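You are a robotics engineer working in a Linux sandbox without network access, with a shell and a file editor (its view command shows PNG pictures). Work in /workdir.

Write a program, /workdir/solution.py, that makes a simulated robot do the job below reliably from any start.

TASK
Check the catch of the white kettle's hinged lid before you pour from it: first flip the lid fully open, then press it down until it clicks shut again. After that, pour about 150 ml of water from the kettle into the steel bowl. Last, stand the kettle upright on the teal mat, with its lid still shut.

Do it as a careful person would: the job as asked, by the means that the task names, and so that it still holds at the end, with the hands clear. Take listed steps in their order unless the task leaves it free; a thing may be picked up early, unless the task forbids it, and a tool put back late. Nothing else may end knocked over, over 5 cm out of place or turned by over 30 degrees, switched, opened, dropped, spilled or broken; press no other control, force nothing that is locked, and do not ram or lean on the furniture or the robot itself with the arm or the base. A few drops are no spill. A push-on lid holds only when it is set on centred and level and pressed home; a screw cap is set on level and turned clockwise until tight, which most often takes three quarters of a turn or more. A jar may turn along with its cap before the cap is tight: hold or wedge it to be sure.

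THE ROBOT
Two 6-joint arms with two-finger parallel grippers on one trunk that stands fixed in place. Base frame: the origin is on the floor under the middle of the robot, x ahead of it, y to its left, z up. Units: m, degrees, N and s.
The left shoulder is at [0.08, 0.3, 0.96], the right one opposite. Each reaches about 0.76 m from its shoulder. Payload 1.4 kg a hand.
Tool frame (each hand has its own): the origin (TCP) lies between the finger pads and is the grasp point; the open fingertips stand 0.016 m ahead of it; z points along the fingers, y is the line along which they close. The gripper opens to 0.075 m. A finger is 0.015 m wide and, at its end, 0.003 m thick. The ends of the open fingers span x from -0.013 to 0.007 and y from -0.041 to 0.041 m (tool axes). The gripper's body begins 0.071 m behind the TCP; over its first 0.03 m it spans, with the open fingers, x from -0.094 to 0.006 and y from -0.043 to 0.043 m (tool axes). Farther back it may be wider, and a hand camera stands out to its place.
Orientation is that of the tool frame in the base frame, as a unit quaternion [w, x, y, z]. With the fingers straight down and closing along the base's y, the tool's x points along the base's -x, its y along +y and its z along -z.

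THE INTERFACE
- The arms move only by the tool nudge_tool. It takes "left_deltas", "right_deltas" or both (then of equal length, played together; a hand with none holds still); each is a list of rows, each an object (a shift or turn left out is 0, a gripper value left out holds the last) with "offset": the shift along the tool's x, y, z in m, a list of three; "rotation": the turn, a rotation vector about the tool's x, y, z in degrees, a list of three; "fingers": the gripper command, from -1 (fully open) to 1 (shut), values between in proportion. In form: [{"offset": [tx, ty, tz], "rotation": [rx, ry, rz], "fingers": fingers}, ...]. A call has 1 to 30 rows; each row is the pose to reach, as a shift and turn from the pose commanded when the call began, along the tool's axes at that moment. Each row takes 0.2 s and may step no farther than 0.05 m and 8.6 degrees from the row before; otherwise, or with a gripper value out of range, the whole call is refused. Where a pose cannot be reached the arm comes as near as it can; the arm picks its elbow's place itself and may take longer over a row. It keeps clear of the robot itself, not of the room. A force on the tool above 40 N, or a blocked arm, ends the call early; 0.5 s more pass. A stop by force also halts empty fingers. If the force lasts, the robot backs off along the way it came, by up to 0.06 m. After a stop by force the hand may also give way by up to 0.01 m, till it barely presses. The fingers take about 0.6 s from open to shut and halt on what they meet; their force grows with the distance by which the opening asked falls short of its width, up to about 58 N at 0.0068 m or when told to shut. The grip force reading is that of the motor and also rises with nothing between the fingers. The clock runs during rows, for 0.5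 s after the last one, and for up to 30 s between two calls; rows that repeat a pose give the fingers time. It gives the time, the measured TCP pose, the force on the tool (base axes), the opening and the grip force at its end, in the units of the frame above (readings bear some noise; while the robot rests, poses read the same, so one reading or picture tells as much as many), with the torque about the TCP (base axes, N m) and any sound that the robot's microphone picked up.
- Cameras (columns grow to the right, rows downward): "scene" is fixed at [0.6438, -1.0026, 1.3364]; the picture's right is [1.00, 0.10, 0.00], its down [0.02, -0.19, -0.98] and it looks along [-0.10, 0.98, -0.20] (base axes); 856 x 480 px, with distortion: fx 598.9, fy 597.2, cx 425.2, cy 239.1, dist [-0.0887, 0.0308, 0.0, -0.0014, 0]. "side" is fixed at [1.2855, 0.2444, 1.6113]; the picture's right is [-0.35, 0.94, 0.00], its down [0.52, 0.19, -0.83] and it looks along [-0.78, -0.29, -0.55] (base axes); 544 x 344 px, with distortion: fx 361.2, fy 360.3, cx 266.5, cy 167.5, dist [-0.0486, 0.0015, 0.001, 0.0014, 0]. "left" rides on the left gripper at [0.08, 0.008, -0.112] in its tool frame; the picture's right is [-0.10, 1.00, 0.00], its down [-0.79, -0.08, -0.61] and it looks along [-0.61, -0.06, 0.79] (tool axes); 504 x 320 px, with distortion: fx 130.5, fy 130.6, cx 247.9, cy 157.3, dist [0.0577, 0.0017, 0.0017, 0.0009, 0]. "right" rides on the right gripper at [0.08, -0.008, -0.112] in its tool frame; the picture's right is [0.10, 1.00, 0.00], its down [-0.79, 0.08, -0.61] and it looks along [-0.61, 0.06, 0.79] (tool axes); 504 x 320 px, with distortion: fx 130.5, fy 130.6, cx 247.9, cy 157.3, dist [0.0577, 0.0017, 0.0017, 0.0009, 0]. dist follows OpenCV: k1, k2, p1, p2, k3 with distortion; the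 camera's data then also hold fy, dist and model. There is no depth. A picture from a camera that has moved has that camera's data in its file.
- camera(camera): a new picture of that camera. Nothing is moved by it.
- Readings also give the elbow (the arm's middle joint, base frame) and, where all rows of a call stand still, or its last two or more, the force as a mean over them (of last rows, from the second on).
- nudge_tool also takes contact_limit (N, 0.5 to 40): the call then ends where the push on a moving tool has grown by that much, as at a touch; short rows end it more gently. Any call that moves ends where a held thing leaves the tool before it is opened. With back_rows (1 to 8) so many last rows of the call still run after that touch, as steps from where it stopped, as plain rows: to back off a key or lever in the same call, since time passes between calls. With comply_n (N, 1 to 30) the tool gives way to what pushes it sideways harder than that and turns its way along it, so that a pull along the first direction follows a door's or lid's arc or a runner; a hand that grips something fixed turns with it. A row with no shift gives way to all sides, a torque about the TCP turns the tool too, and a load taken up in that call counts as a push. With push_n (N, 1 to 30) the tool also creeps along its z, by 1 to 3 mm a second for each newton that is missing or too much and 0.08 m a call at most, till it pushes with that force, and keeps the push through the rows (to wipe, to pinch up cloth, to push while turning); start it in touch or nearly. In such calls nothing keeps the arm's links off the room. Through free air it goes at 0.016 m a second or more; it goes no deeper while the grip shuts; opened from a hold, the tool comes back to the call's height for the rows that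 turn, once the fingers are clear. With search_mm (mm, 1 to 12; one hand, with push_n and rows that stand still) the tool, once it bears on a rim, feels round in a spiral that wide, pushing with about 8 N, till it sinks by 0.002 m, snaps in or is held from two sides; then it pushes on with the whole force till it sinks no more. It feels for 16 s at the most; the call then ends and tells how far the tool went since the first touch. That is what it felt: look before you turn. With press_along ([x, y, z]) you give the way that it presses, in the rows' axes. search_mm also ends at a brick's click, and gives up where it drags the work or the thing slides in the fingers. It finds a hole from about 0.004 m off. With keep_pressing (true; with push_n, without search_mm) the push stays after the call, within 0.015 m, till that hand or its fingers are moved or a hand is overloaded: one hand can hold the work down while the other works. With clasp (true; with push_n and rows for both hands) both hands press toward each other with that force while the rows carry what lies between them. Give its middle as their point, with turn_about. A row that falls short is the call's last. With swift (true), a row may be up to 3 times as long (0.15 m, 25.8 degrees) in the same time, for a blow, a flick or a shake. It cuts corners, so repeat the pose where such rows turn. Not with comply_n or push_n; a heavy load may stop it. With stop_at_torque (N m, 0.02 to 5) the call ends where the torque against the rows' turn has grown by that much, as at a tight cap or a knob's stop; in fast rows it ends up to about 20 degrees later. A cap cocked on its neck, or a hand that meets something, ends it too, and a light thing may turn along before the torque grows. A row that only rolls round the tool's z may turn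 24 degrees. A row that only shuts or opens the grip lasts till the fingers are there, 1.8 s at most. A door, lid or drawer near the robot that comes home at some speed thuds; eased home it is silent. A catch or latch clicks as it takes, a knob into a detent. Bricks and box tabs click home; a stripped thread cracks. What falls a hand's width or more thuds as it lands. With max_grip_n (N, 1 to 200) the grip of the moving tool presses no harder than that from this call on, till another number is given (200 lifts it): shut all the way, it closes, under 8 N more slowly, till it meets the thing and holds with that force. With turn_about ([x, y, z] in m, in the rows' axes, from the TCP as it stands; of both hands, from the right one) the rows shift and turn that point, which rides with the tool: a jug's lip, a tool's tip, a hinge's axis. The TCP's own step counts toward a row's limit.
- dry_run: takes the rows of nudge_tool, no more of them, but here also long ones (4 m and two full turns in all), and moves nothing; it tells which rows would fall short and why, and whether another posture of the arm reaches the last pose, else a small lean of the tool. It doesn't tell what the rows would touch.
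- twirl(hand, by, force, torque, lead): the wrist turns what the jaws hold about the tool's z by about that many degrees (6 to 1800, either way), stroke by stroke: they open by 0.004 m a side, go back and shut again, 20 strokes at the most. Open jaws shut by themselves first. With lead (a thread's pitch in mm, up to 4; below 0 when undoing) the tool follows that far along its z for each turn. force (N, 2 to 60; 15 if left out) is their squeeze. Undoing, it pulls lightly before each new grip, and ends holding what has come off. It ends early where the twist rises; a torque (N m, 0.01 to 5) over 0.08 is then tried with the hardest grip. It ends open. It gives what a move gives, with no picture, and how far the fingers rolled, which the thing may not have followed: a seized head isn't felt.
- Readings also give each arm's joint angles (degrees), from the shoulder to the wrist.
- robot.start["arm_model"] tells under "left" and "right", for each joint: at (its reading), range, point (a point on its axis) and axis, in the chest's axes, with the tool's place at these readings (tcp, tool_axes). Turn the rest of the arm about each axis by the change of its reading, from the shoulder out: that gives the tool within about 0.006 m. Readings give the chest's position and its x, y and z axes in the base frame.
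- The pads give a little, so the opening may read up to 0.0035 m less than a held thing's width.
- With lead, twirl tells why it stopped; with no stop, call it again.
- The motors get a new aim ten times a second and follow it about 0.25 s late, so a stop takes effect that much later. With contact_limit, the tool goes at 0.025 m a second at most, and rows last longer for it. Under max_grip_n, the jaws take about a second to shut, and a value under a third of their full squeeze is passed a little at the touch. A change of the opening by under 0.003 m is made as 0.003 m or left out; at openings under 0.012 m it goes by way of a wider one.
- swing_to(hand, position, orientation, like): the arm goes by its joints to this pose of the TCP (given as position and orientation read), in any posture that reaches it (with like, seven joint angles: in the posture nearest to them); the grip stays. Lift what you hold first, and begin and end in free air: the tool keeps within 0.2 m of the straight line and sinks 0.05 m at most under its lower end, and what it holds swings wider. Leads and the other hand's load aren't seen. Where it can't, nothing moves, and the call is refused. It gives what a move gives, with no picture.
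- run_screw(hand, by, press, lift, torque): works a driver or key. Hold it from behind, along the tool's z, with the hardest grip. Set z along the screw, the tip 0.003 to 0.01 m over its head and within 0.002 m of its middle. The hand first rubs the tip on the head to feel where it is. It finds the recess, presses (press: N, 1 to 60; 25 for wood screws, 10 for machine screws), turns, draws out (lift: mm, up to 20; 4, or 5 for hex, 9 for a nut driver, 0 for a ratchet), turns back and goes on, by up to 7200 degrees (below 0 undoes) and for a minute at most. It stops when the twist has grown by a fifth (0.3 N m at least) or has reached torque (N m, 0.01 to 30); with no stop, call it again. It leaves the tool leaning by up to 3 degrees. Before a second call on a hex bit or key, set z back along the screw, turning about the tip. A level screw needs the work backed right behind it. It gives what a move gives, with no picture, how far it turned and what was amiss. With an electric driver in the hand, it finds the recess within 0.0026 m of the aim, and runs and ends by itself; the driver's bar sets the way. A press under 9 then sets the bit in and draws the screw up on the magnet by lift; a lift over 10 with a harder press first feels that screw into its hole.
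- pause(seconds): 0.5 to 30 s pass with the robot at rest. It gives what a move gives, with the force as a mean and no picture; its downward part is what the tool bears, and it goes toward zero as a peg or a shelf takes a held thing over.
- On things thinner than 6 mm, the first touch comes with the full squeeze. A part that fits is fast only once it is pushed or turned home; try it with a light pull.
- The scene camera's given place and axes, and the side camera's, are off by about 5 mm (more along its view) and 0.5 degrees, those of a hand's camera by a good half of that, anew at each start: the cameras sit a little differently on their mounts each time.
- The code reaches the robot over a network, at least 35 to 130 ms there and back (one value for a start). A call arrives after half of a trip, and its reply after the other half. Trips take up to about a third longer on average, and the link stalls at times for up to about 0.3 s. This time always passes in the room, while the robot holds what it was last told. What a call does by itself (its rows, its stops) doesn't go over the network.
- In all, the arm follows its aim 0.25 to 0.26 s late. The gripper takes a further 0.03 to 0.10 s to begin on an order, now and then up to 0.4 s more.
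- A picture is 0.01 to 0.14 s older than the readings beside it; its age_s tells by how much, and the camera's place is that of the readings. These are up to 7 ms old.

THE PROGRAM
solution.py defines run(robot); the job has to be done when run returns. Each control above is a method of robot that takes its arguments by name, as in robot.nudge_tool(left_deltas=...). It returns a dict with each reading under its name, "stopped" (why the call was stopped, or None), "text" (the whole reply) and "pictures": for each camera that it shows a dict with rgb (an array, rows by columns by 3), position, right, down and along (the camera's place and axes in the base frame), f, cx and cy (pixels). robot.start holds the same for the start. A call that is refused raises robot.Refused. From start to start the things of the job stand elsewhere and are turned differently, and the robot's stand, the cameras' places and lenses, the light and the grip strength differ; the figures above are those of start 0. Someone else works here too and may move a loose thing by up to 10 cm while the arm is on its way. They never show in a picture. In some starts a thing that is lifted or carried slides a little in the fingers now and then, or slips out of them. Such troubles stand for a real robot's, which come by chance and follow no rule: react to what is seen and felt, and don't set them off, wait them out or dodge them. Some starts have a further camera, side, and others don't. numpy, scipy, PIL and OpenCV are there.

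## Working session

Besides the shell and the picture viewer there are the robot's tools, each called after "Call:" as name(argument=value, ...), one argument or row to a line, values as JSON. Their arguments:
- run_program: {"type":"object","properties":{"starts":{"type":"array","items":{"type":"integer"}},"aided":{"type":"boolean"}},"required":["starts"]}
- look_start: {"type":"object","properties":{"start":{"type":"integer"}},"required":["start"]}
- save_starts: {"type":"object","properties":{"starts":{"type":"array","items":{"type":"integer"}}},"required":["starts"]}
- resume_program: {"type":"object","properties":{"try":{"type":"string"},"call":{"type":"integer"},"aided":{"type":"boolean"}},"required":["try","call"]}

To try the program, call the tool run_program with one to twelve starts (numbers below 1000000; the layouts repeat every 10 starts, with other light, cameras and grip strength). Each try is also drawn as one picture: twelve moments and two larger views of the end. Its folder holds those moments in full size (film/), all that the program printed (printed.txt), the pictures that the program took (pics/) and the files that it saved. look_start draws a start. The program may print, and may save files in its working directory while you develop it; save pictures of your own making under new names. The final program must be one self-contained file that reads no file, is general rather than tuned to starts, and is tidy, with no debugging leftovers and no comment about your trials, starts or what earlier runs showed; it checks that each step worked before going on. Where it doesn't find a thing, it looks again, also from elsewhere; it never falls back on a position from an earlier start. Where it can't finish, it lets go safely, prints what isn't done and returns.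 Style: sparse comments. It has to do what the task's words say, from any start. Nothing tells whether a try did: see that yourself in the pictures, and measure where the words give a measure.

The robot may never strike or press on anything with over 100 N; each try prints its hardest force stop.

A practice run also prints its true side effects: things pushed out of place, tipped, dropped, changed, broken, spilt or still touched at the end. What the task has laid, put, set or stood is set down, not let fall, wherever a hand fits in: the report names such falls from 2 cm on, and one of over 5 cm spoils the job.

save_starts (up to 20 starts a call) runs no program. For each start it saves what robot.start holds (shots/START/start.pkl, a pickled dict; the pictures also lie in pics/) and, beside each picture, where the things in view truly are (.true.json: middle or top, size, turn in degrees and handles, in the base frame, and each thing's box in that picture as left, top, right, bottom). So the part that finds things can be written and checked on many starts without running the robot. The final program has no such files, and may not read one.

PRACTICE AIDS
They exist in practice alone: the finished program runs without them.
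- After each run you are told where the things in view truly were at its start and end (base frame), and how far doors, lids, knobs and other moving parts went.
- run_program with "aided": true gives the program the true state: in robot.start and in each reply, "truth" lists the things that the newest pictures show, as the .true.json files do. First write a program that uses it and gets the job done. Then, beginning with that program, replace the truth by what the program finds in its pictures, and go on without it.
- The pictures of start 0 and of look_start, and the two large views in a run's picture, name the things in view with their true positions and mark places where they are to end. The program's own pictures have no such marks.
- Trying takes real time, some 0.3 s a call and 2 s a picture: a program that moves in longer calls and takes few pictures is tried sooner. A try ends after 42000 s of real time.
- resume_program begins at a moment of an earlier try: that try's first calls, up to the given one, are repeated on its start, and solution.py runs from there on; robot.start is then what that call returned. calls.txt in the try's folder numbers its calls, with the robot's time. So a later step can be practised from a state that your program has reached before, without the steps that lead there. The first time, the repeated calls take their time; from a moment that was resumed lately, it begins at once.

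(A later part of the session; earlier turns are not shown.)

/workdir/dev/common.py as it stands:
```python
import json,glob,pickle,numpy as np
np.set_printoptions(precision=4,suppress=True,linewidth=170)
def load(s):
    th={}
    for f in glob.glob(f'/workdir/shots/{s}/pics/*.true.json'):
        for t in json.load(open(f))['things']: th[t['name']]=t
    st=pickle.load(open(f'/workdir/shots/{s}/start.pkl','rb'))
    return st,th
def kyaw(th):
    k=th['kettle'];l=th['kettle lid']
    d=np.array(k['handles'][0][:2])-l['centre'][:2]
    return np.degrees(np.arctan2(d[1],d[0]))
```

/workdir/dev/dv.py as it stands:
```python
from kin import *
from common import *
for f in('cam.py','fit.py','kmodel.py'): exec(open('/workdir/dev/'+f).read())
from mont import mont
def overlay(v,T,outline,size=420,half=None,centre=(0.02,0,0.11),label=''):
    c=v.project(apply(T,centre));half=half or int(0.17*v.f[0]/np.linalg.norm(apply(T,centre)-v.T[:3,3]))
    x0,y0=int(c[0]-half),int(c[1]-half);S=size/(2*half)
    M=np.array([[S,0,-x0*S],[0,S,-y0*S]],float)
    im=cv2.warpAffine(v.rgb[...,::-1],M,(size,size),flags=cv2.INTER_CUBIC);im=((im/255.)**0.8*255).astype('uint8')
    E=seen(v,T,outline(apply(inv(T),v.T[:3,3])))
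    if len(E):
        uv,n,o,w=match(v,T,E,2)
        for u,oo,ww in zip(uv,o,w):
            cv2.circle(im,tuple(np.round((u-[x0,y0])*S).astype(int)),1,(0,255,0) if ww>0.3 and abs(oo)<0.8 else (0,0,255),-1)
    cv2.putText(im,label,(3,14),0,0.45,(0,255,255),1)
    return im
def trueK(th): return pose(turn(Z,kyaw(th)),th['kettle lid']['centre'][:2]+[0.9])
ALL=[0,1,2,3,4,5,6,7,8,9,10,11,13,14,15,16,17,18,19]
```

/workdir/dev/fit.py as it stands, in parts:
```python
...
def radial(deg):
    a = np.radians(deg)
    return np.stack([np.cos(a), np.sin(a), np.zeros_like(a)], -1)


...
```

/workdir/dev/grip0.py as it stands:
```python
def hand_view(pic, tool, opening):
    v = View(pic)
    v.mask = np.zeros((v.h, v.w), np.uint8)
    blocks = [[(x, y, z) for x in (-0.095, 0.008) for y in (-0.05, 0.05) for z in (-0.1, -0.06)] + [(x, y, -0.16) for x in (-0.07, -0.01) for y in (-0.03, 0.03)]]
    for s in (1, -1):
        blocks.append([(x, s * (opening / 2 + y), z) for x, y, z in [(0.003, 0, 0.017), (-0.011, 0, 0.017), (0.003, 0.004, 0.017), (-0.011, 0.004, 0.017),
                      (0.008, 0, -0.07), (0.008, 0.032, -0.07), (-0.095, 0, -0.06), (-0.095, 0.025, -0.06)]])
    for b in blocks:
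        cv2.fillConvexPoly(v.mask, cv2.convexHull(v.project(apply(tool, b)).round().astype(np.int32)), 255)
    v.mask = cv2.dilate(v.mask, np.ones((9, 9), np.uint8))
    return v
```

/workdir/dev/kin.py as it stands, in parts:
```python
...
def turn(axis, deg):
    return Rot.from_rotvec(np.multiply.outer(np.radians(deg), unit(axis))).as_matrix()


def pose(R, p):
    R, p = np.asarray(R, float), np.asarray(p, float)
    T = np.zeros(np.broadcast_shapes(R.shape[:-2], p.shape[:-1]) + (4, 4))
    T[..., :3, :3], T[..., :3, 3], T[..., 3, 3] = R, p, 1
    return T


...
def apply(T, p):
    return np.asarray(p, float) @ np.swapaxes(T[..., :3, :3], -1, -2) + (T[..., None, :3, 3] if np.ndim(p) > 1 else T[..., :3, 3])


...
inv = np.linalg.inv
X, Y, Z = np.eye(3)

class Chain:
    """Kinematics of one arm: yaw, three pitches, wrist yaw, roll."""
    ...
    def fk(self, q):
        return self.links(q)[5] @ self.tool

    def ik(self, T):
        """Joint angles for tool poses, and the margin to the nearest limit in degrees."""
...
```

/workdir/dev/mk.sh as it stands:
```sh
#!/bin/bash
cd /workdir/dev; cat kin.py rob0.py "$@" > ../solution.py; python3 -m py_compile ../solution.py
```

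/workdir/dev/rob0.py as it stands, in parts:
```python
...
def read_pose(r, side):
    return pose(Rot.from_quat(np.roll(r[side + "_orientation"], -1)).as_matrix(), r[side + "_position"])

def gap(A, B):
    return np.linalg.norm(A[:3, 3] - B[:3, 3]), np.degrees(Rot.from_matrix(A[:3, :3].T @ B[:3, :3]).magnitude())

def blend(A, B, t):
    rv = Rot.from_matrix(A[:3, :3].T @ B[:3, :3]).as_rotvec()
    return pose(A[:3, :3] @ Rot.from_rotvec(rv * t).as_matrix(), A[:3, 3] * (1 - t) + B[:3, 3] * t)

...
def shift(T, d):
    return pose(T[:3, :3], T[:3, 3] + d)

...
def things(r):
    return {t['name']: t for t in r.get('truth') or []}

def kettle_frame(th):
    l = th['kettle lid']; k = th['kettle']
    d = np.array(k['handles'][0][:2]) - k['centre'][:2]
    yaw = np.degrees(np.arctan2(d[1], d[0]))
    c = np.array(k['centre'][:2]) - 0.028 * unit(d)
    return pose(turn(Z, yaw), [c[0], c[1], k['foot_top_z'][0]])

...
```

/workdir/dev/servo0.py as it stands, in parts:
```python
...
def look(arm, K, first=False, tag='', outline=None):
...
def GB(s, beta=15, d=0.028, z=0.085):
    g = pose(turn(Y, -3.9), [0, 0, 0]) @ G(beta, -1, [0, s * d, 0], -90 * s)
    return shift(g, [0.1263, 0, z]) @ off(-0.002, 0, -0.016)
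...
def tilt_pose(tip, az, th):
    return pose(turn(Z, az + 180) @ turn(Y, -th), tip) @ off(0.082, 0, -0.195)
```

```bash
cd /workdir/dev
cat >> kin.py <<'E'

    def sag(self, q, weight, centre):
        """How far each joint gives, in degrees, under a weight that hangs at centre (tool axes)."""
        links = self.links(q)
        p = apply(links[5] @ self.tool, centre)
        torque = [np.cross(T[..., :3, :3] @ a, p - apply(T, o))[..., 2] for T, a, o in zip(links, self.axis, self.point)]
        return np.degrees(np.stack(torque, -1) * -np.asarray(weight)[..., None] / STIFFNESS)
E
sed -i 's/^X, Y, Z = np.eye(3)/X, Y, Z = np.eye(3)\nSTIFFNESS = np.array([80, 80, 80, 10, 10, 10.])  # N m per radian/' kin.py
cat > t_map.py <<'E'
from dv import *
exec(open('rob0.py').read()); exec(open('servo0.py').read())
st,th=load(7); C={s:Chain(st,s) for s in('left','right')}
com=np.array([0.012,0,0.065])
def margin(c,K,g,W=11):
    T=K@g; q,m=c.ik(T)
    qc=q-c.sag(q,W,apply(inv(g),com))
    m2=c.ik(c.fk(qc))[1]; m2=np.minimum(m2,np.minimum(qc-c.lo,c.hi-qc).min(-1))
    return np.minimum(m,m2),q
if __name__=='__main__':
  yaws=np.arange(-180,180,15.)
  print(' '*24,' '.join('%4d'%y for y in yaws))
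  for xy in [(.47,.134),(.484,.241),(.493,.021),(.543,.227),(.424,.178),(.749,.045),(.70,-.058),(.754,.14),(.734,.19)]:
    for side in C:
        for s in (1,-1):
          for b in (15,35):
            g=GB(s,b); K=pose(turn(Z,yaws),[*xy,0.9]); K2=pose(turn(Z,yaws),[*xy,0.93])
            pre=shift(g,-s*Y*0.08+[0,0,.02])
            m=np.minimum(np.minimum(margin(C[side],K,g)[0],margin(C[side],K2,g)[0]),margin(C[side],K,pre,0)[0])
            if m.max()>0: print('%-14s'%str(xy),side[0],'%+d'%s,b,' ',' '.join('%4d'%v if v>0 else '   .' for v in m))
E
python3 t_map.py
```

```text
                         -180 -165 -150 -135 -120 -105  -90  -75  -60  -45  -30  -15    0   15   30   45   60   75   90  105  120  135  150  165
(0.47, 0.134)  l +1 15      .   16   26   24   28   39   35   23   13    .    .    .    .    .    .    .    .    .    .    .    .    .    .    .
(0.47, 0.134)  l +1 35      5   36   48   46   51   61   50   40    .    .    .    .    .    .    .    .    .    .    .    .    .    .    .    .
(0.47, 0.134)  l -1 15      .    .    .    .    .    .    .    .    .    .    .    .    .   13   22   34   39   29   24   26   17    .    .    .
(0.47, 0.134)  l -1 35      .    .    .    .    .    .    .    .    .    .    .    .    .    .   39   50   62   51   46   48   37    7    .    .
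(0.47, 0.134)  r +1 15      .    .    .    .    .   15   31   50   51   58   55    8    .    .    .    .    .    .    .    .    .    .    .    .
(0.47, 0.134)  r +1 35      .    .    .    .    .   22   45   59   44   17    .    .    .    .    .    .    .    .    .    .    .    .    .    .
(0.47, 0.134)  r -1 15     36   17    .    .    .    .    .    .    .    .    .    .    .    .    .    .    .    .    .    .   46   60   52   50
(0.47, 0.134)  r -1 35     48   30    .    .    .    .    .    .    .    .    .    .    .    .    .    .    .    .    .    .    .   10   39   57
(0.484, 0.241) l +1 15      .    .   16   24   22   27   37   33   21   12    .    .    .    .    .    .    .    .    .    .    .    .    .    .
(0.484, 0.241) l +1 35      .    6   37   46   44   49   59   49   39    7    .    .    .    .    .    .    .    .    .    .    .    .    .    .
(0.484, 0.241) l -1 15      .    .    .    .    .    .    .    .    .    .    .    .    .    .   13   22   34   36   26   22   25   15    .    .
(0.484, 0.241) l -1 35      .    .    .    .    .    .    .    .    .    .    .    .    .    .   10   39   50   58   49   44   46   35    4    .
(0.484, 0.241) r +1 15      .    .    .    .    .    .   27   47   50   24    .    .    .    .    .    .    .    .    .    .    .    .    .    .
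(0.484, 0.241) r -1 15     45   25    .    .    .    .    .    .    .    .    .    .    .    .    .    .    .    .    .    .    .    .   27   51
(0.493, 0.021) l +1 15     16   35   35   39   48   45   30   13    .    .    .    .    .    .    .    .    .    .    .    .    .    .    .    .
(0.493, 0.021) l +1 35     34   48   59   62   65   39    .    .    .    .    .    .    .    .    .    .    .    .    .    .    .    .    .    .
(0.493, 0.021) l -1 15      .    .    .    .    .    .    .    .    .    .    .    .    .   23   35   51   44   37   36   27   13    .    .    .
(0.493, 0.021) l -1 35      .    .    .    .    .    .    .    .    .    .    .    .    .    .   13   54   67   60   59   42   21    .    .    .
(0.493, 0.021) r +1 15      .    .    .    .   10   23   42   40   46   58   40   26    .    .    .    .    .    .    .    .    .    .    .    .
(0.493, 0.021) r +1 35      .    .    .    .   12   39   55   65   66   43    4    .    .    .    .    .    .    .    .    .    .    .    .    .
(0.493, 0.021) r -1 15     20    3    .    .    .    .    .    .    .    .    .    .    .    .    .    .    .    .   28   42   57   45   40   42
(0.493, 0.021) r -1 35     38    7    .    .    .    .    .    .    .    .    .    .    .    .    .    .    .    .    .    9   48   67   64   53
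(0.543, 0.227) l +1 15      .    4   21   32   31   37   48   37   24   11    .    .    .    .    .    .    .    .    .    .    .    .    .    .
(0.543, 0.227) l +1 35      .   12   39   55   54   60   63   46    2    .    .    .    .    .    .    .    .    .    .    .    .    .    .    .
(0.543, 0.227) l -1 15      .    .    .    .    .    .    .    .    .    .    .    .    .    .   16   26   39   46   35   31   33   18    .    .
(0.543, 0.227) l -1 35      .    .    .    .    .    .    .    .    .    .    .    .    .    .    .    9   52   65   59   54   52   37    7    .
(0.543, 0.227) r +1 15      .    .    .    .    .    1   30   33   18    .    .    .    .    .    .    .    .    .    .    .    .    .    .    .
(0.543, 0.227) r -1 15     33   14    .    .    .    .    .    .    .    .    .    .    .    .    .    .    .    .    .    .    .    .   10   30
(0.424, 0.178) l +1 15      .   13   22   18   20   28   33   21   13    .    .    .    .    .    .    .    .    .    .    .    .    .    .    .
(0.424, 0.178) l +1 35      .   20   43   39   41   49   49   40   26    .    .    .    .    .    .    .    .    .    .    .    .    .    .    .
(0.424, 0.178) l -1 15      .    .    .    .    .    .    .    .    .    .    .    .    .    8   17   26   34   23   18   19   16    .    .    .
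(0.424, 0.178) l -1 35      .    .    .    .    .    .    .    .    .    .    .    .    .   11   36   44   55   45   40   40   36    6    .    .
(0.424, 0.178) r +1 15      .    .    .    .    .   10   23   45   51   55   62   25    .    .    .    .    .    .    .    .    .    .    .    .
(0.424, 0.178) r +1 35      .    .    .    .    .    4   39   54   49   26    .    .    .    .    .    .    .    .    .    .    .    .    .    .
(0.424, 0.178) r -1 15     45   24   11    .    .    .    .    .    .    .    .    .    .    .    .    .    .    .    .    .   23   62   55   51
(0.424, 0.178) r -1 35     54   40    5    .    .    .    .    .    .    .    .    .    .    .    .    .    .    .    .    .    .    .   25   48
(0.749, 0.045) l +1 15      .    2   15    8    .    .    .    .    .    .    .    .    .    .    .    .    .    .    .    .    .    .    .    .
(0.749, 0.045) l -1 15      .    .    .    .    .    .    .    .    .    .    .    .    .    .    .    .    .    .    3   15    8    .    .    .
(0.7, -0.058)  l +1 15      .   14   15    .    .    .    .    .    .    .    .    .    .    .    .    .    .    .    .    .    .    .    .    .
(0.7, -0.058)  l -1 15      .    .    .    .    .    .    .    .    .    .    .    .    .    .    .    .    .    .   14   15    .    .    .    .
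(0.7, -0.058)  r +1 15      .    .    .   10   28   49   51   25    .    .    .    .    .    .    .    .    .    .    .    .    .    .    .    .
(0.7, -0.058)  r -1 15      .    .    .    .    .    .    .    .    .    .    .    .    .    .    .    .    .    .    .    .   32   55   43   24
(0.754, 0.14)  l +1 15      .    4   32   35   20    .    .    .    .    .    .    .    .    .    .    .    .    .    .    .    .    .    .    .
(0.754, 0.14)  l -1 15      .    .    .    .    .    .    .    .    .    .    .    .    .    .    .    .    .    .   13   32   35   15    .    .
(0.734, 0.19)  l +1 15      .   11   28   49   52   26    .    .    .    .    .    .    .    .    .    .    .    .    .    .    .    .    .    .
(0.734, 0.19)  l -1 15      .    .    .    .    .    .    .    .    .    .    .    .    .    .    .    .    .    .   33   56   43   24    .    .
```

```bash
cd /workdir/dev; cat > arm1.py <<'E'
import pickle
np.set_printoptions(precision=4, suppress=True, linewidth=190)
from fit import *
E
cat > arm1.py <<'E'

class Arm2:
    def __init__(self, robot, side):
        self.robot, self.side = robot, side
        self.chain = Chain(robot.start, side)
        self.r = robot.start
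        self.cmd = self.goal = self.now
        self.bias = np.zeros(6)
        self.weight, self.centre = 0.0, np.zeros(3)

    @property
    def now(self): return read_pose(self.r, self.side)
    def q(self): return np.array(self.r[self.side + "_joint angles"])[[0, 1, 3, 4, 5, 6]]
    def aim(self, T, weight, centre):
        q = self.chain.ik(T)[0]
        q = q - self.chain.sag(q, weight, centre) + self.bias
        return self.chain.fk(np.clip(q, self.chain.lo + 0.3, self.chain.hi - 0.3))
    def send(self, poses, fingers=None, **kw):
        for i in range(0, len(poses), 30):
            part = poses[i:i + 30]
            rows = []
            for T in part:
                D = inv(self.cmd) @ T
                row = {"offset": D[:3, 3].tolist(), "rotation": np.degrees(Rot.from_matrix(D[:3, :3]).as_rotvec()).tolist()}
                if fingers is not None: row["fingers"] = fingers
                rows.append(row)
            self.r = self.robot.nudge_tool(**{self.side + "_deltas": rows}, **kw)
            self.cmd = part[-1]
            self.extra()
            if 'out of reach' in self.r['text']:
                raise RuntimeError(self.r['text'])
            if self.r["stopped"]:
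                self.cmd = self.goal = self.now; self.bias[:] = 0
                break
        return self.r
    def extra(self):
        ex = [l for l in self.r['text'].split('\n') if l and not l.startswith(('left_', 'right_', 'time_s', 'chest', 'left joints', 'right joints', 'stops so far'))]
        if ex: print('      >>', self.side, round(self.r['time_s'], 1), ex)
    def go(self, *targets, weight=None, centre=None, joints=False, step=0.03, deg=6, hold=0, **kw):
        weight = self.weight if weight is None else weight
        centre = self.centre if centre is None else centre
        way = [self.goal] + list(targets)
        fine = []
        for A, B in zip(way, way[1:]):
            t = np.linspace(0, 1, 41)[1:]
            if joints:
                qa, qb = self.chain.ik(A)[0], self.chain.ik(B)[0]
                fine += list(self.chain.fk(qa + np.outer(t, qb - qa)))
            else:
                fine += [blend(A, B, x) for x in t]
        t = np.linspace(0, 1, len(fine) + 1)[1:]
        fine = [self.cmd] + [self.aim(T, self.weight + x * (weight - self.weight), self.centre + x * (centre - self.centre)) for T, x in zip(fine, t)]
        s = np.r_[0, np.cumsum([max(d / step, a / deg, 1e-6) for d, a in (gap(A, B) for A, B in zip(fine, fine[1:]))])]
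        n = int(np.ceil(s[-1]))
        at = np.interp(np.linspace(0, s[-1], n + 1)[1:], s, np.arange(len(s)))
        poses = [blend(fine[min(int(x), len(s) - 2)], fine[min(int(x), len(s) - 2) + 1], x - min(int(x), len(s) - 2)) for x in at]
        self.goal, self.weight, self.centre = way[-1], weight, centre
        return self.send(poses + poses[-1:] * hold, **kw)
    move = lambda self, *a, **kw: self.go(*a, joints=True, **kw)
    def error(self): return self.chain.ik(self.goal)[0] - self.chain.ik(self.now)[0]
    def settle(self, *T, tol=0.002, n=4, gain=0.9, **kw):
        if T: self.go(*T, **kw)
        for i in range(n):
            d, a = gap(self.goal, self.now)
            if d < tol and a < tol * 700: break
            self.bias += gain * self.error()
            self.go(self.goal)
    def grip(self, v, **kw):
        return self.send([self.cmd] * 2, fingers=v, **kw)
    def log(self, tag='', pic=None):
        f = lambda v, n: np.array2string(np.asarray(v), precision=n, floatmode='fixed', suppress_small=True)
        r, s = self.r, self.side
        t = ''
        if pic:
            th = things(self.robot.camera(camera=pic))
            if 'kettle lid' in th: t = f"lid {th['kettle lid']['now']} {th['kettle lid']['centre']}"
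            if 'kettle' in th: t += str({k: v for k, v in th['kettle'].items() if k not in ('name', 'box', 'size', 'centre', 'handles')})
            if 'steel mixing bowl' in th: t += str({k: v for k, v in th['steel mixing bowl'].items() if k not in ('name', 'box', 'size', 'centre', 'yaw', 'tilt', 'foot_top_z')})
        dq = self.chain.ik(self.now)[0] - self.chain.ik(self.cmd)[0]
        print(f"{tag:8s} {r['time_s']:.1f} {s[0]} err {f((self.now[:3,3]-self.goal[:3,3])*1000,0)} {f(-self.error(),1)} dq {f(dq,2)} F {r[s+'_wrist_force']} M {r[s+'_moment']} gap {r[s+'_finger_gap']} {t}")

def take_B(A, K, s, beta=15):
    g = GB(s, beta); back = -s * Y
    A.move(K @ shift(g, back * 0.10 + [0.02, 0, 0.08]))
    K = look(A, K, True)
    A.settle(K @ shift(g, back * 0.08 + [0, 0, 0.015]), tol=0.003, fingers=-0.3); K = look(A, K)
    A.settle(K @ shift(g, back * 0.045 + [0, 0, 0.004])); K = look(A, K)
    A.settle(K @ g); K = look(A, K)
    A.grip(1); A.log('handle'); return look(A, K)
E
cat > t_pour.py <<'E'
from t_map import *
def P(B,az,t,u=0.08):
    h=min(u/np.tan(np.radians(max(t,1)))+0.035,0.195*np.cos(np.radians(t))+0.04)
    return tilt_pose(np.r_[B[:2]-(0.13-u)*radial(az)[:2],1.025+h],az,t)
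if __name__=='__main__':
  azs=np.arange(-180,180,15.)
  print(' '*20,' '.join('%4d'%y for y in azs))
  for s0 in range(10):
    B=np.array(load(s0)[1]['steel mixing bowl']['centre'])
    for side in C:
        for s in (1,-1):
          for b in (15,):
            g=GB(s,b)
            m=np.array([margin(C[side],np.array([P(B,az,t) for t in (0,15,30,45,60,70,80)]),g)[0].min() for az in azs])
            if m.max()>0: print(s0,'%5.2f %5.2f'%tuple(B[:2]),side[0],'%+d'%s,' ',' '.join('%4d'%v if v>0 else '   .' for v in m))
E
python3 t_pour.py
```

```text
                     -180 -165 -150 -135 -120 -105  -90  -75  -60  -45  -30  -15    0   15   30   45   60   75   90  105  120  135  150  165
0  0.50 -0.25 r +1      .    .    .    .    .    .    .    .    .    .    .    .    .    .    .   11   32   31   30   19    .    .    .    .
0  0.50 -0.25 r -1      .    .    .    .    .    .   25   30   31   32    8    .    .    .    .    .    .    .    .    .    .    .    .    .
1  0.50 -0.23 r +1      .    .    .    .    .    .    .    .    .    .    .    .    .    .    .    8   32   31   30   25    .    .    .    .
1  0.50 -0.23 r -1      .    .    .    .    .    .   17   30   31   32   12    .    .    .    .    .    .    .    .    .    .    .    .    .
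2  0.55 -0.15 l +1      .    .    .    .    .    .    .    .    .    .    .    .    .    1    .    .    .    .    .    .    .    .    .    .
2  0.55 -0.15 l -1      .    .    .    .    .    0    0    .    .    .    .    .    .    .    .    .    .    .    .    .    .    .    .    .
2  0.55 -0.15 r +1      .    .    .    .    .    .    .    .    .    .    .    .    .    .    .    .   21   32   31   18    .    .    .    .
2  0.55 -0.15 r -1      .    .    .    .    .    .    .    6   31   31   26    2    .    .    .    .    .    .    .    .    .    .    .    .
3  0.58 -0.22 r +1      .    .    .    .    .    .    .    .    .    .    .    .    .    .    .   10   32   31   30    .    .    .    .    .
3  0.58 -0.22 r -1      .    .    .    .    .    .    .   22   31   32   14    .    .    .    .    .    .    .    .    .    .    .    .    .
4  0.51 -0.35 r +1      .    .    .    .    .    .    .    .    .    .    .    .    .    .    9   32   31   30   18    .    .    .    .    .
4  0.51 -0.35 r -1      .    .    .    .    .   12   30   31   32   11    .    .    .    .    .    .    .    .    .    .    .    .    .    .
5  0.46 -0.21 l +1      .    .    .    .    .    .    .    .    .    .    .    9   18    5    .    .    .    .    .    .    .    .    .    .
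5  0.46 -0.21 l -1      .    .    .    .    4   18   10    .    .    .    .    .    .    .    .    .    .    .    .    .    .    .    .    .
5  0.46 -0.21 r +1      .    .    .    .    .    .    .    .    .    .    .    .    .    .    .    .   25   31   30   30    6    .    .    .
5  0.46 -0.21 r -1      .    .    .    .    .    .   22   30   31   32   18    .    .    .    .    .    .    .    .    .    .    .    .    .
6  0.48 -0.25 r +1      .    .    .    .    .    .    .    .    .    .    .    .    .    .    .   11   32   31   30   29    .    .    .    .
6  0.48 -0.25 r -1      .    .    .    .    .    .   30   30   31   32    7    .    .    .    .    .    .    .    .    .    .    .    .    .
7  0.46 -0.22 l +1      .    .    .    .    .    .    .    .    .    .    .    0    9    .    .    .    .    .    .    .    .    .    .    .
7  0.46 -0.22 l -1      .    .    .    .    .    9    0    .    .    .    .    .    .    .    .    .    .    .    .    .    .    .    .    .
7  0.46 -0.22 r +1      .    .    .    .    .    .    .    .    .    .    .    .    .    .    .    1   28   31   30   30    .    .    .    .
7  0.46 -0.22 r -1      .    .    .    .    .    .   25   30   31   32   15    .    .    .    .    .    .    .    .    .    .    .    .    .
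8  0.56 -0.17 r +1      .    .    .    .    .    .    .    .    .    .    .    .    .    .    .    .   23   31   31    5    .    .    .    .
8  0.56 -0.17 r -1      .    .    .    .    .    .    .    5   31   31   23    .    .    .    .    .    .    .    .    .    .    .    .    .
9  0.65 -0.17 r +1      .    .    .    .    .    .    .    .    .    .    .    .    .    .    .    5   27   31    1    .    .    .    .    .
9  0.65 -0.17 r -1      .    .    .    .    .    .    .    .   15   32   21    .    .    .    .    .    .    .    .    .    .    .    .    .
```

```bash
cd /workdir/dev; python3 - <<'E'
import re
s=open('kmodel.py').read()
new="PAR = {'r0': 0.0776, 'r1': 0.0703, 'r2': 0.0606, 'zf': 0.0134, 'rf': 0.0792, 'zr': 0.193, 'rr': 0.0583, 'rl': 0.0579, 'zl': 0.2, 'dome': 0.0104, 'hr': 0.0108, 'h0z': 0.1764, 'h1x': 0.12, 'h1z': 0.18, 'h2x': 0.1288, 'h2z': 0.0489, 'h3z': 0.034, 'c1': 0.031, 'c2': 0.028, 'kx': -0.016, 'kr': 0.0117, 'kz': 0.2194, 'kh': 0.0049, 'tip': 0.082, 'tipz': 0.195, 'g0': -113.1, 'g1': -92.5, 'gz0': 0.035, 'gz1': 0.148}"
s=new+s[s.index('\n'):]
open('kmodel.py','w').write(s)
E
cat > e9.py <<'E'
def PP(B,az,t,u=0.08):
    h=min(u/np.tan(np.radians(max(t,1)))+0.04,0.195*np.cos(np.radians(t))+0.045)
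    return tilt_pose(np.r_[B[:2]-(0.13-u)*radial(az)[:2],1.025+h],az,t)
def com(t): return np.array([np.interp(t,[0,70],[0.012,-0.012]),0,np.interp(t,[0,70],[0.06,0.08])])
def run(robot):
    th = things(robot.start); K = kettle_frame(th); B = np.array(th['steel mixing bowl']['centre'])
    L = Arm2(robot, 'left'); R = Arm2(robot, 'right')
    L.move(L.chain.fk([-20,-30,85,65,90,0]))
    R.move(R.chain.fk([-10,-30,80,65,90,0]))
    KR = take_B(R, K, -1)
    g = inv(KR) @ R.now; R.goal = R.now; R.bias = R.chain.ik(R.cmd)[0] - R.chain.ik(R.goal)[0]
    c = lambda t: apply(inv(g), com(t))
    R.centre = c(0)
    R.log('held', 'scene')
    R.go(R.goal, weight=8, step=0.015, deg=3); R.log('w8', 'scene')
    R.go(shift(R.goal, [0, 0, 0.03]), weight=9.5, step=0.015, deg=3); R.log('up', 'scene')
    R.settle(tol=0.004); R.log('settled', 'scene')
    R.go(shift(R.goal, [0, 0, 0.15]), step=0.02); R.log('high', 'scene')
    KR = look(R, R.now @ inv(g))
    az = -65
    P = lambda t: PP(B, az, t) @ g
    R.move(P(0), step=0.02, deg=4); R.log('over', 'scene')
    for t in (15, 30, 40, 45):
        R.go(P(t), centre=c(t), deg=3); R.log(f't={t}', 'scene')
    R.settle(tol=0.004); R.log('settled', 'scene')
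    for t in range(48, 80, 2):
        R.go(P(t), centre=c(t), deg=1, hold=8); R.log(f't={t}', 'side'); robot.camera(camera='scene')
    for t in (60, 45, 30, 15, 0):
        R.go(P(t), centre=c(t), deg=3); R.log(f't={t}', 'side')
    robot.camera(camera='scene')
E
./mk.sh cam.py fit.py kmodel.py grip0.py servo0.py arm1.py e9.py
```

```text
(no output)
```

Call:
run_program(
  starts=[2],
  aided=true,
)

```text
start 2: the program ran to its end; ended at 175 s after 97 calls; force stops 0; side effects: kettle is still touched; picture: runs/013_start2/film.png
truly, at the start (base frame, m): kettle lid middle [0.484, 0.241, 1.099], turned to -0.0 degrees (shut 0.0, open 82.0); kettle middle [0.456, 0.24, 0.998], turned -177.0 degrees; steel mixing bowl middle [0.546, -0.155, 0.962], turned -142.0 degrees; silicone mat middle [0.713, 0.143, 0.903], turned 102.0 degrees; silicone spatula middle [0.468, -0.481, 0.906], turned -90.0 degrees; cream jar lid middle [0.665, -0.5, 0.949], turned -80.0 degrees; cream jar middle [0.665, -0.5, 0.926], turned -80.0 degrees; cream jar lid middle [0.645, -0.625, 0.949], turned -60.0 degrees
truly, at the end (base frame, m): kettle lid middle [0.48, -0.02, 1.252], turned to -0.0 degrees (shut 0.0, open 82.0); kettle middle [0.459, 0.001, 1.152], turned 118.0 degrees; steel mixing bowl middle [0.547, -0.156, 0.962], turned -141.0 degrees; silicone mat middle [0.713, 0.143, 0.903], turned 102.0 degrees; kettle switch middle [0.527, 0.064, 1.067], turned to 0.0 degrees (shut 0.0, open 14.0); medium glass beaker middle [0.701, 0.321, 0.947], turned -102.0 degrees
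truly, parts that move: kettle lid turns from 0 (shut) to 82 (open) degrees: -0 at the start, -0 to -0 on the way, -0 at the end; kettle switch turns from 0 (shut) to 14 (open) degrees: -0 at the start, -0 to -0 on the way, 0 at the end
0.00 0.00 0.00 0.00 0.00 0.00] F [1.8, 1.3, -8.3] M [0.54, -0.24, 0.07] gap 0.0204 lid -0.0 [0.501, -0.091, 1.135]{'yaw': 112.0, 'tilt': 68, 'foot_top_z': [0.982, 1.266]}{}
      >> right 153.8 ['stopped in row 30 (right hand): the arm was blocked; the commanded pose is now the measured one']
t=76     153.8 r err [0. 0. 0.] [-0.0 -0.0 -0.0 -0.0 -0.0 -0.0] dq [0.00 0.00 0.00 0.00 0.00 0.00] F [0.1, 0.6, -9.7] M [0.44, -0.25, 0.03] gap 0.0204 lid -0.0 [0.501, -0.095, 1.132]{'yaw': 111.0, 'tilt': 71, 'foot_top_z': [0.985, 1.265]}{}
      >> right 161.0 ['stopped in row 30 (right hand): the arm was blocked; the commanded pose is now the measured one']
t=78     161.0 r err [0. 0. 0.] [-0.0 -0.0 -0.0 -0.0 -0.0 -0.0] dq [0.00 0.00 0.00 0.00 0.00 0.00] F [0.1, 1.3, -9.0] M [0.45, -0.29, 0.09] gap 0.0204 lid -0.0 [0.504, -0.097, 1.135]{'yaw': 111.0, 'tilt': 73, 'foot_top_z': [0.994, 1.269]}{}
      >> right 164.6 ['stopped in row 12 (right hand): the arm was blocked; the commanded pose is now the measured one']
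t=60     164.6 r err [0. 0. 0.] [-0.0 -0.0 -0.0 -0.0 -0.0 -0.0] dq [0.00 0.00 0.00 0.00 0.00 0.00] F [1.7, 1.3, -9.9] M [0.78, -0.09, 0.02] gap 0.0204 lid -0.0 [0.491, -0.07, 1.154]{'yaw': 115.0, 'tilt': 54, 'foot_top_z': [0.964, 1.269]}{}
      >> right 167.7 ['stopped in row 10 (right hand): the arm was blocked; the commanded pose is now the measured one']
t=45     167.7 r err [0. 0. 0.] [-0.0 -0.0 -0.0 -0.0 -0.0 -0.0] dq [0.00 0.00 0.00 0.00 0.00 0.00] F [-0.9, 0.1, -10.1] M [1.0, 0.02, -0.06] gap 0.0204 lid -0.0 [0.479, -0.054, 1.194]{'yaw': 118.0, 'tilt': 40, 'foot_top_z': [0.985, 1.285]}{}
t=30     170.6 r err [-11. -13.  80.] [  0.5  -5.6   2.3 -12.0   1.3  -2.8] dq [ 0.51 -2.29  5.22 -1.80  0.28  0.94] F [-5.8, -6.1, -19.8] M [0.93, 0.28, 0.05] gap 0.0204 lid -0.0 [0.47, -0.05, 1.314]{'yaw': 126.0, 'tilt': 31, 'foot_top_z': [1.089, 1.392]}{}
t=15     172.4 r err [-10. -14.  85.] [  0.9  -6.4   3.1 -13.0   2.5  -3.0] dq [ 0.85 -3.16  5.85 -3.69  0.77  1.84] F [-4.9, -7.1, -20.1] M [1.23, 0.35, 0.01] gap 0.0204 lid -0.0 [0.457, -0.05, 1.349]{'yaw': 121.0, 'tilt': 18, 'foot_top_z': [1.126, 1.396]}{}
      >> right 175.0 ['stopped in row 6 (right hand): the arm was blocked; the commanded pose is now the measured one']
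t=0      175.0 r err [0. 0. 0.] [-0.0 -0.0 -0.0 -0.0 -0.0 -0.0] dq [0.00 0.00 0.00 0.00 0.00 0.00] F [-0.7, 0.5, -11.2] M [1.34, 0.13, -0.1] gap 0.0204 lid -0.0 [0.48, -0.021, 1.252]{'yaw': 118.0, 'tilt': 5, 'foot_top_z': [1.047, 1.257]}{}
```

```bash
cd /workdir; cut -c1-260 runs/013_start2/printed.txt; ls runs/013_start2/pics | grep png | tr '\n' ' '
```

```text
   look  0.8 121 K [0.4753 0.2457 0.8919] up [ 0.0773 -0.026   0.9967] tool in K [0.1487 0.0915 0.1752] z [-0.01   -0.9593 -0.2822]
   look  0.72 118 K [0.4817 0.2437 0.8949] up [ 0.0755 -0.0035  0.9971] tool in K [0.131  0.0681 0.0994] z [ 0.0319 -0.9711 -0.2367]
   look  0.73 100 K [0.479  0.2445 0.8957] up [0.079  0.001  0.9969] tool in K [0.1234 0.0313 0.095 ] z [ 0.0139 -0.967  -0.2542]
   look  0.69 67 K [0.4777 0.2476 0.8973] up [ 0.0736 -0.0092  0.9972] tool in K [ 0.1249 -0.0077  0.088 ] z [ 0.0425 -0.9612 -0.2725]
handle   20.0 r err [-2. -0. -3.] [ 0.2 -0.0  0.3  0.2 -0.0  0.1] dq [-0.08 -0.61  0.19  0.33  0.66 -0.06] F [-0.7, -1.1, 0.2] M [-0.12, 0.03, 0.03] gap 0.0212 
   look  0.58 48 K [0.4775 0.2466 0.8986] up [ 0.0687 -0.0072  0.9976] tool in K [ 0.1259 -0.0044  0.0867] z [ 0.0779 -0.9591 -0.272 ]
held     20.0 r err [0. 0. 0.] [-0.0 -0.0 -0.0 -0.0 -0.0 -0.0] dq [-0.08 -0.61  0.19  0.33  0.66 -0.06] F [-0.7, -1.1, 0.2] M [-0.12, 0.03, 0.03] gap 0.0212 lid -0.0 [0.482, 0.243, 1.099]{'yaw': 180.0, 'tilt': 0, 'foot_top_z': [0.9, 1.096]}{}
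      >> right 22.6 ['stopped in row 7 (right hand): the arm was blocked; the commanded pose is now the measured one']
w8       22.6 r err [0. 0. 0.] [-0.0 -0.0 -0.0 -0.0 -0.0 -0.0] dq [0.00 0.00 0.00 0.00 0.00 0.00] F [0.5, -1.5, -0.6] M [0.45, 0.0, -0.15] gap 0.0212 lid -0.0 [0.482, 0.243, 1.099]{'yaw': 180.0, 'tilt': 0, 'foot_top_z': [0.9, 1.096]}{}
      >> right 25.9 ['stopped in row 11 (right hand): the arm was blocked; the commanded pose is now the measured one']
up       25.9 r err [0. 0. 0.] [-0.0 -0.0 -0.0 -0.0 -0.0 -0.0] dq [0.00 0.00 0.00 0.00 0.00 0.00] F [-1.9, -3.8, -4.1] M [0.42, -0.07, -0.05] gap 0.0212 lid -0.0 [0.483, 0.245, 1.102]{'yaw': -180.0, 'tilt': 3, 'foot_top_z': [0.898, 1.105]}{}
settled  25.9 r err [0. 0. 0.] [-0.0 -0.0 -0.0 -0.0 -0.0 -0.0] dq [0.00 0.00 0.00 0.00 0.00 0.00] F [-1.9, -3.8, -4.1] M [0.42, -0.07, -0.05] gap 0.0212 lid -0.0 [0.483, 0.245, 1.102]{'yaw': -180.0, 'tilt': 3, 'foot_top_z': [0.898, 1.105]}{}
high     29.3 r err [ -8. -13. -21.] [ -0.2 -10.7  23.4 -11.9  -0.1   0.3] dq [-0.19 -3.25 20.21  3.83  0.20  5.57] F [-9.9, -13.2, -19.2] M [0.28, 1.14, 0.04] gap 0.0212 lid -0.0 [0.477, 0.235, 1.223]{'yaw': 180.0, 'tilt': 5, 'foot_top_z': [1.015, 1.234]}{}
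   look  0.57 46 K [0.4627 0.2223 1.0303] up [0.1223 0.0514 0.9912] tool in K [ 0.1247 -0.0034  0.0855] z [ 0.0964 -0.9601 -0.2624]
      >> right 34.0 ['stopped in row 17 (right hand): the arm was blocked; the commanded pose is now the measured one']
over     34.0 r err [0. 0. 0.] [-0.0 -0.0 -0.0 -0.0 -0.0 -0.0] dq [0.00 0.00 0.00 0.00 0.00 0.00] F [0.2, 0.6, -8.1] M [1.13, 0.21, -0.06] gap 0.0212 lid -0.0 [0.485, -0.011, 1.188]{'yaw': 120.0, 'tilt': 13, 'foot_top_z': [0.973, 1.204]}{}
t=15     37.0 r err [-8. -3. 34.] [ 1.6 -4.0  4.2 -8.2  2.4 -5.8] dq [ 1.60 -0.73  6.95  1.08  0.66 -0.95] F [-2.3, -3.3, -16.6] M [1.14, 0.37, 0.11] gap 0.0212 lid -0.0 [0.461, -0.032, 1.321]{'yaw': 119.0, 'tilt': 13, 'foot_top_z': [1.103, 1.352]}{}
      >> right 39.3 ['stopped in row 6 (right hand): the arm was blocked; the commanded pose is now the measured one']
t=30     39.3 r err [0. 0. 0.] [-0.0 -0.0 -0.0 -0.0 -0.0 -0.0] dq [0.00 0.00 0.00 0.00 0.00 0.00] F [0.4, 1.2, -10.4] M [1.27, 0.18, -0.08] gap 0.0212 lid -0.0 [0.472, -0.028, 1.205]{'yaw': 115.0, 'tilt': 23, 'foot_top_z': [0.982, 1.263]}{}
      >> right 42.9 ['stopped in row 12 (right hand): the arm was blocked; the commanded pose is now the measured one']
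t=40     42.9 r err [0. 0. 0.] [-0.0 -0.0 -0.0 -0.0 -0.0 -0.0] dq [0.00 0.00 0.00 0.00 0.00 0.00] F [0.4, 2.5, -8.5] M [1.1, -0.03, -0.04] gap 0.0206 lid -0.0 [0.484, -0.041, 1.18]{'yaw': 115.0, 'tilt': 35, 'foot_top_z': [0.96, 1.264]}{}
      >> right 46.0 ['stopped in row 10 (right hand): the arm was blocked; the commanded pose is now the measured one']
t=45     46.0 r err [0. 0. 0.] [-0.0 -0.0 -0.0 -0.0 -0.0 -0.0] dq [0.00 0.00 0.00 0.00 0.00 0.00] F [0.4, 3.4, -9.6] M [1.05, -0.11, -0.03] gap 0.0206 lid -0.0 [0.484, -0.05, 1.163]{'yaw': 113.0, 'tilt': 40, 'foot_top_z': [0.949, 1.257]}{}
settled  46.0 r err [0. 0. 0.] [-0.0 -0.0 -0.0 -0.0 -0.0 -0.0] dq [0.00 0.00 0.00 0.00 0.00 0.00] F [0.4, 3.4, -9.6] M [1.05, -0.11, -0.03] gap 0.0206 lid -0.0 [0.486, -0.049, 1.162]{'yaw': 115.0, 'tilt': 40, 'foot_top_z': [0.948, 1.256]}{}
      >> right 53.2 ['stopped in row 30 (right hand): the arm was blocked; the commanded pose is now the measured one']
t=48     53.2 r err [0. 0. 0.] [-0.0 -0.0 -0.0 -0.0 -0.0 -0.0] dq [0.00 0.00 0.00 0.00 0.00 0.00] F [0.4, 2.2, -9.1] M [0.95, -0.08, -0.02] gap 0.0204 lid -0.0 [0.487, -0.055, 1.153]{'yaw': 115.0, 'tilt': 43, 'foot_top_z': [0.943, 1.252]}{}
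      >> right 60.4 ['stopped in row 30 (right hand): the arm was blocked; the commanded pose is now the measured one']
t=50     60.4 r err [0. 0. 0.] [-0.0 -0.0 -0.0 -0.0 -0.0 -0.0] dq [0.00 0.00 0.00 0.00 0.00 0.00] F [0.3, 0.9, -9.5] M [0.97, -0.1, 0.01] gap 0.0204 lid -0.0 [0.487, -0.057, 1.16]{'yaw': 116.0, 'tilt': 45, 'foot_top_z': [0.954, 1.261]}{}
      >> right 67.5 ['stopped in row 30 (right hand): the arm was blocked; the commanded pose is now the measured one']
t=52     67.5 r err [0. 0. 0.] [-0.0 -0.0 -0.0 -0.0 -0.0 -0.0] dq [0.00 0.00 0.00 0.00 0.00 0.00] F [-0.4, 1.9, -8.6] M [0.87, -0.07, -0.03] gap 0.0204 lid -0.0 [0.487, -0.061, 1.153]{'yaw': 115.0, 'tilt': 46, 'foot_top_z': [0.949, 1.258]}{}
      >> right 74.8 ['stopped in row 30 (right hand): the arm was blocked; the commanded pose is now the measured one']
t=54     74.8 r err [0. 0. 0.] [-0.0 -0.0 -0.0 -0.0 -0.0 -0.0] dq [0.00 0.00 0.00 0.00 0.00 0.00] F [1.0, 1.4, -9.8] M [0.86, -0.12, 0.0] gap 0.0204 lid -0.0 [0.489, -0.062, 1.153]{'yaw': 115.0, 'tilt': 48, 'foot_top_z': [0.952, 1.26]}{}
      >> right 81.9 ['stopped in row 30 (right hand): the arm was blocked; the commanded pose is now the measured one']
t=56     81.9 r err [0. 0. 0.] [-0.0 -0.0 -0.0 -0.0 -0.0 -0.0] dq [0.00 0.00 0.00 0.00 0.00 0.00] F [0.2, -0.4, -9.1] M [0.82, -0.11, 0.0] gap 0.0204 lid -0.0 [0.491, -0.066, 1.151]{'yaw': 115.0, 'tilt': 51, 'foot_top_z': [0.954, 1.262]}{}
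      >> right 89.1 ['stopped in row 30 (right hand): the arm was blocked; the commanded pose is now the measured one']
t=58     89.1 r err [0. 0. 0.] [-0.0 -0.0 -0.0 -0.0 -0.0 -0.0] dq [0.00 0.00 0.00 0.00 0.00 0.00] F [0.4, 0.6, -8.7] M [0.76, -0.11, 0.05] gap 0.0204 lid -0.0 [0.492, -0.068, 1.147]{'yaw': 114.0, 'tilt': 52, 'foot_top_z': [0.953, 1.261]}{}
      >> right 96.3 ['stopped in row 30 (right hand): the arm was blocked; the commanded pose is now the measured one']
t=60     96.3 r err [0. 0. 0.] [-0.0 -0.0 -0.0 -0.0 -0.0 -0.0] dq [0.00 0.00 0.00 0.00 0.00 0.00] F [0.0, 1.4, -9.1] M [0.69, -0.13, 0.03] gap 0.0204 lid -0.0 [0.494, -0.069, 1.144]{'yaw': 114.0, 'tilt': 54, 'foot_top_z': [0.955, 1.26]}{}
      >> right 103.5 ['stopped in row 30 (right hand): the arm was blocked; the commanded pose is now the measured one']
t=62     103.5 r err [0. 0. 0.] [-0.0 -0.0 -0.0 -0.0 -0.0 -0.0] dq [0.00 0.00 0.00 0.00 0.00 0.00] F [-0.3, 0.0, -8.8] M [0.66, -0.05, 0.03] gap 0.0204 lid -0.0 [0.495, -0.074, 1.141]{'yaw': 113.0, 'tilt': 57, 'foot_top_z': [0.957, 1.261]}{}
      >> right 110.7 ['stopped in row 30 (right hand): the arm was blocked; the commanded pose is now the measured one']
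t=64     110.7 r err [0. 0. 0.] [-0.0 -0.0 -0.0 -0.0 -0.0 -0.0] dq [0.00 0.00 0.00 0.00 0.00 0.00] F [0.5, 0.4, -9.0] M [0.7, -0.18, 0.06] gap 0.0204 lid -0.0 [0.495, -0.076, 1.127]{'yaw': 110.0, 'tilt': 58, 'foot_top_z': [0.945, 1.251]}{}
      >> right 117.9 ['stopped in row 30 (right hand): the arm was blocked; the commanded pose is now the measured one']
t=66     117.9 r err [0. 0. 0.] [-0.0 -0.0 -0.0 -0.0 -0.0 -0.0] dq [0.00 0.00 0.00 0.00 0.00 0.00] F [1.7, 1.1, -9.7] M [0.64, -0.14, 0.06] gap 0.0204 lid -0.0 [0.494, -0.082, 1.136]{'yaw': 112.0, 'tilt': 61, 'foot_top_z': [0.961, 1.261]}{}
      >> right 125.1 ['stopped in row 30 (right hand): the arm was blocked; the commanded pose is now the measured one']
t=68     125.1 r err [0. 0. 0.] [-0.0 -0.0 -0.0 -0.0 -0.0 -0.0] dq [0.00 0.00 0.00 0.00 0.00 0.00] F [1.2, 1.6, -8.2] M [0.62, -0.19, 0.05] gap 0.0204 lid -0.0 [0.496, -0.083, 1.137]{'yaw': 113.0, 'tilt': 62, 'foot_top_z': [0.967, 1.263]}{}
      >> right 132.3 ['stopped in row 30 (right hand): the arm was blocked; the commanded pose is now the measured one']
t=70     132.3 r err [0. 0. 0.] [-0.0 -0.0 -0.0 -0.0 -0.0 -0.0] dq [0.00 0.00 0.00 0.00 0.00 0.00] F [2.1, 2.1, -8.7] M [0.61, -0.24, 0.1] gap 0.0204 lid -0.0 [0.497, -0.085, 1.134]{'yaw': 112.0, 'tilt': 64, 'foot_top_z': [0.969, 1.262]}{}
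      >> right 139.5 ['stopped in row 30 (right hand): the arm was blocked; the commanded pose is now the measured one']
t=72     139.5 r err [0. 0. 0.] [-0.0 -0.0 -0.0 -0.0 -0.0 -0.0] dq [0.00 0.00 0.00 0.00 0.00 0.00] F [1.3, 1.2, -9.4] M [0.57, -0.22, 0.06] gap 0.0204 lid -0.0 [0.499, -0.09, 1.134]{'yaw': 111.0, 'tilt': 67, 'foot_top_z': [0.975, 1.265]}{}
      >> right 146.7 ['stopped in row 30 (right hand): the arm was blocked; the commanded pose is now the measured one']
t=74     146.7 r err [0. 0. 0.] [-0.0 -0.0 -0.0 -0.0 -0.0 -0.0] dq [0.00 0.00 0.00 0.00 0.00 0.00] F [1.8, 1.3, -8.3] M [0.54, -0.24, 0.07] gap 0.0204 lid -0.0 [0.501, -0.091, 1.135]{'yaw': 112.0, 'tilt': 68, 'foot_top_z': [0.982, 1.266]}{}
      >> right 153.8 ['stopped in row 30 (right hand): the arm was blocked; the commanded pose is now the measured one']
t=76     153.8 r err [0. 0. 0.] [-0.0 -0.0 -0.0 -0.0 -0.0 -0.0] dq [0.00 0.00 0.00 0.00 0.00 0.00] F [0.1, 0.6, -9.7] M [0.44, -0.25, 0.03] gap 0.0204 lid -0.0 [0.501, -0.095, 1.132]{'yaw': 111.0, 'tilt': 71, 'foot_top_z': [0.985, 1.265]}{}
      >> right 161.0 ['stopped in row 30 (right hand): the arm was blocked; the commanded pose is now the measured one']
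t=78     161.0 r err [0. 0. 0.] [-0.0 -0.0 -0.0 -0.0 -0.0 -0.0] dq [0.00 0.00 0.00 0.00 0.00 0.00] F [0.1, 1.3, -9.0] M [0.45, -0.29, 0.09] gap 0.0204 lid -0.0 [0.504, -0.097, 1.135]{'yaw': 111.0, 'tilt': 73, 'foot_top_z': [0.994, 1.269]}{}
      >> right 164.6 ['stopped in row 12 (right hand): the arm was blocked; the commanded pose is now the measured one']
t=60     164.6 r err [0. 0. 0.] [-0.0 -0.0 -0.0 -0.0 -0.0 -0.0] dq [0.00 0.00 0.00 0.00 0.00 0.00] F [1.7, 1.3, -9.9] M [0.78, -0.09, 0.02] gap 0.0204 lid -0.0 [0.491, -0.07, 1.154]{'yaw': 115.0, 'tilt': 54, 'foot_top_z': [0.964, 1.269]}{}
      >> right 167.7 ['stopped in row 10 (right hand): the arm was blocked; the commanded pose is now the measured one']
t=45     167.7 r err [0. 0. 0.] [-0.0 -0.0 -0.0 -0.0 -0.0 -0.0] dq [0.00 0.00 0.00 0.00 0.00 0.00] F [-0.9, 0.1, -10.1] M [1.0, 0.02, -0.06] gap 0.0204 lid -0.0 [0.479, -0.054, 1.194]{'yaw': 118.0, 'tilt': 40, 'foot_top_z': [0.985, 1.285]}{}
t=30     170.6 r err [-11. -13.  80.] [  0.5  -5.6   2.3 -12.0   1.3  -2.8] dq [ 0.51 -2.29  5.22 -1.80  0.28  0.94] F [-5.8, -6.1, -19.8] M [0.93, 0.28, 0.05] gap 0.0204 lid -0.0 [0.47, -0.05, 1.314]{'yaw': 126.0, 'tilt': 31, 'foot_top_z': [1.089, 1.392]}{}
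t=15     172.4 r err [-10. -14.  85.] [  0.9  -6.4   3.1 -13.0   2.5  -3.0] dq [ 0.85 -3.16  5.85 -3.69  0.77  1.84] F [-4.9, -7.1, -20.1] M [1.23, 0.35, 0.01] gap 0.0204 lid -0.0 [0.457, -0.05, 1.349]{'yaw': 121.0, 'tilt': 18, 'foot_top_z': [1.126, 1.396]}{}
      >> right 175.0 ['stopped in row 6 (right hand): the arm was blocked; the commanded pose is now the measured one']
t=0      175.0 r err [0. 0. 0.] [-0.0 -0.0 -0.0 -0.0 -0.0 -0.0] dq [0.00 0.00 0.00 0.00 0.00 0.00] F [-0.7, 0.5, -11.2] M [1.34, 0.13, -0.1] gap 0.0204 lid -0.0 [0.48, -0.021, 1.252]{'yaw': 118.0, 'tilt': 5, 'foot_top_z': [1.047, 1.257]}{}
000_left.png 000_right.png 000_scene.png 000_side.png 005_right.png 009_right.png 012_right.png 019_right.png 021_right.png 022_scene.png 024_scene.png 026_scene.png 027_scene.png 029_scene.png 030_right.png 032_scene.png 034_scene.png 036_scene.png 038_scene.png 040_scene.png 041_scene.png 044_side.png 045_scene.png 048_side.png 049_scene.png 052_side.png 053_scene.png 056_side.png 057_scene.png 060_side.png 061_scene.png 064_side.png 065_scene.png 068_side.png 069_scene.png 072_side.png 073_scene.png 076_side.png 077_scene.png 080_side.png 081_scene.png 084_side.png 085_scene.png 088_side.png 089_scene.png 092_side.png 093_scene.png 095_side.png 096_scene.png 098_side.png 099_scene.png 101_side.png 102_scene.png 104_side.png 106_side.png 109_side.png 111_side.png 113_side.png 114_scene.png 
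```

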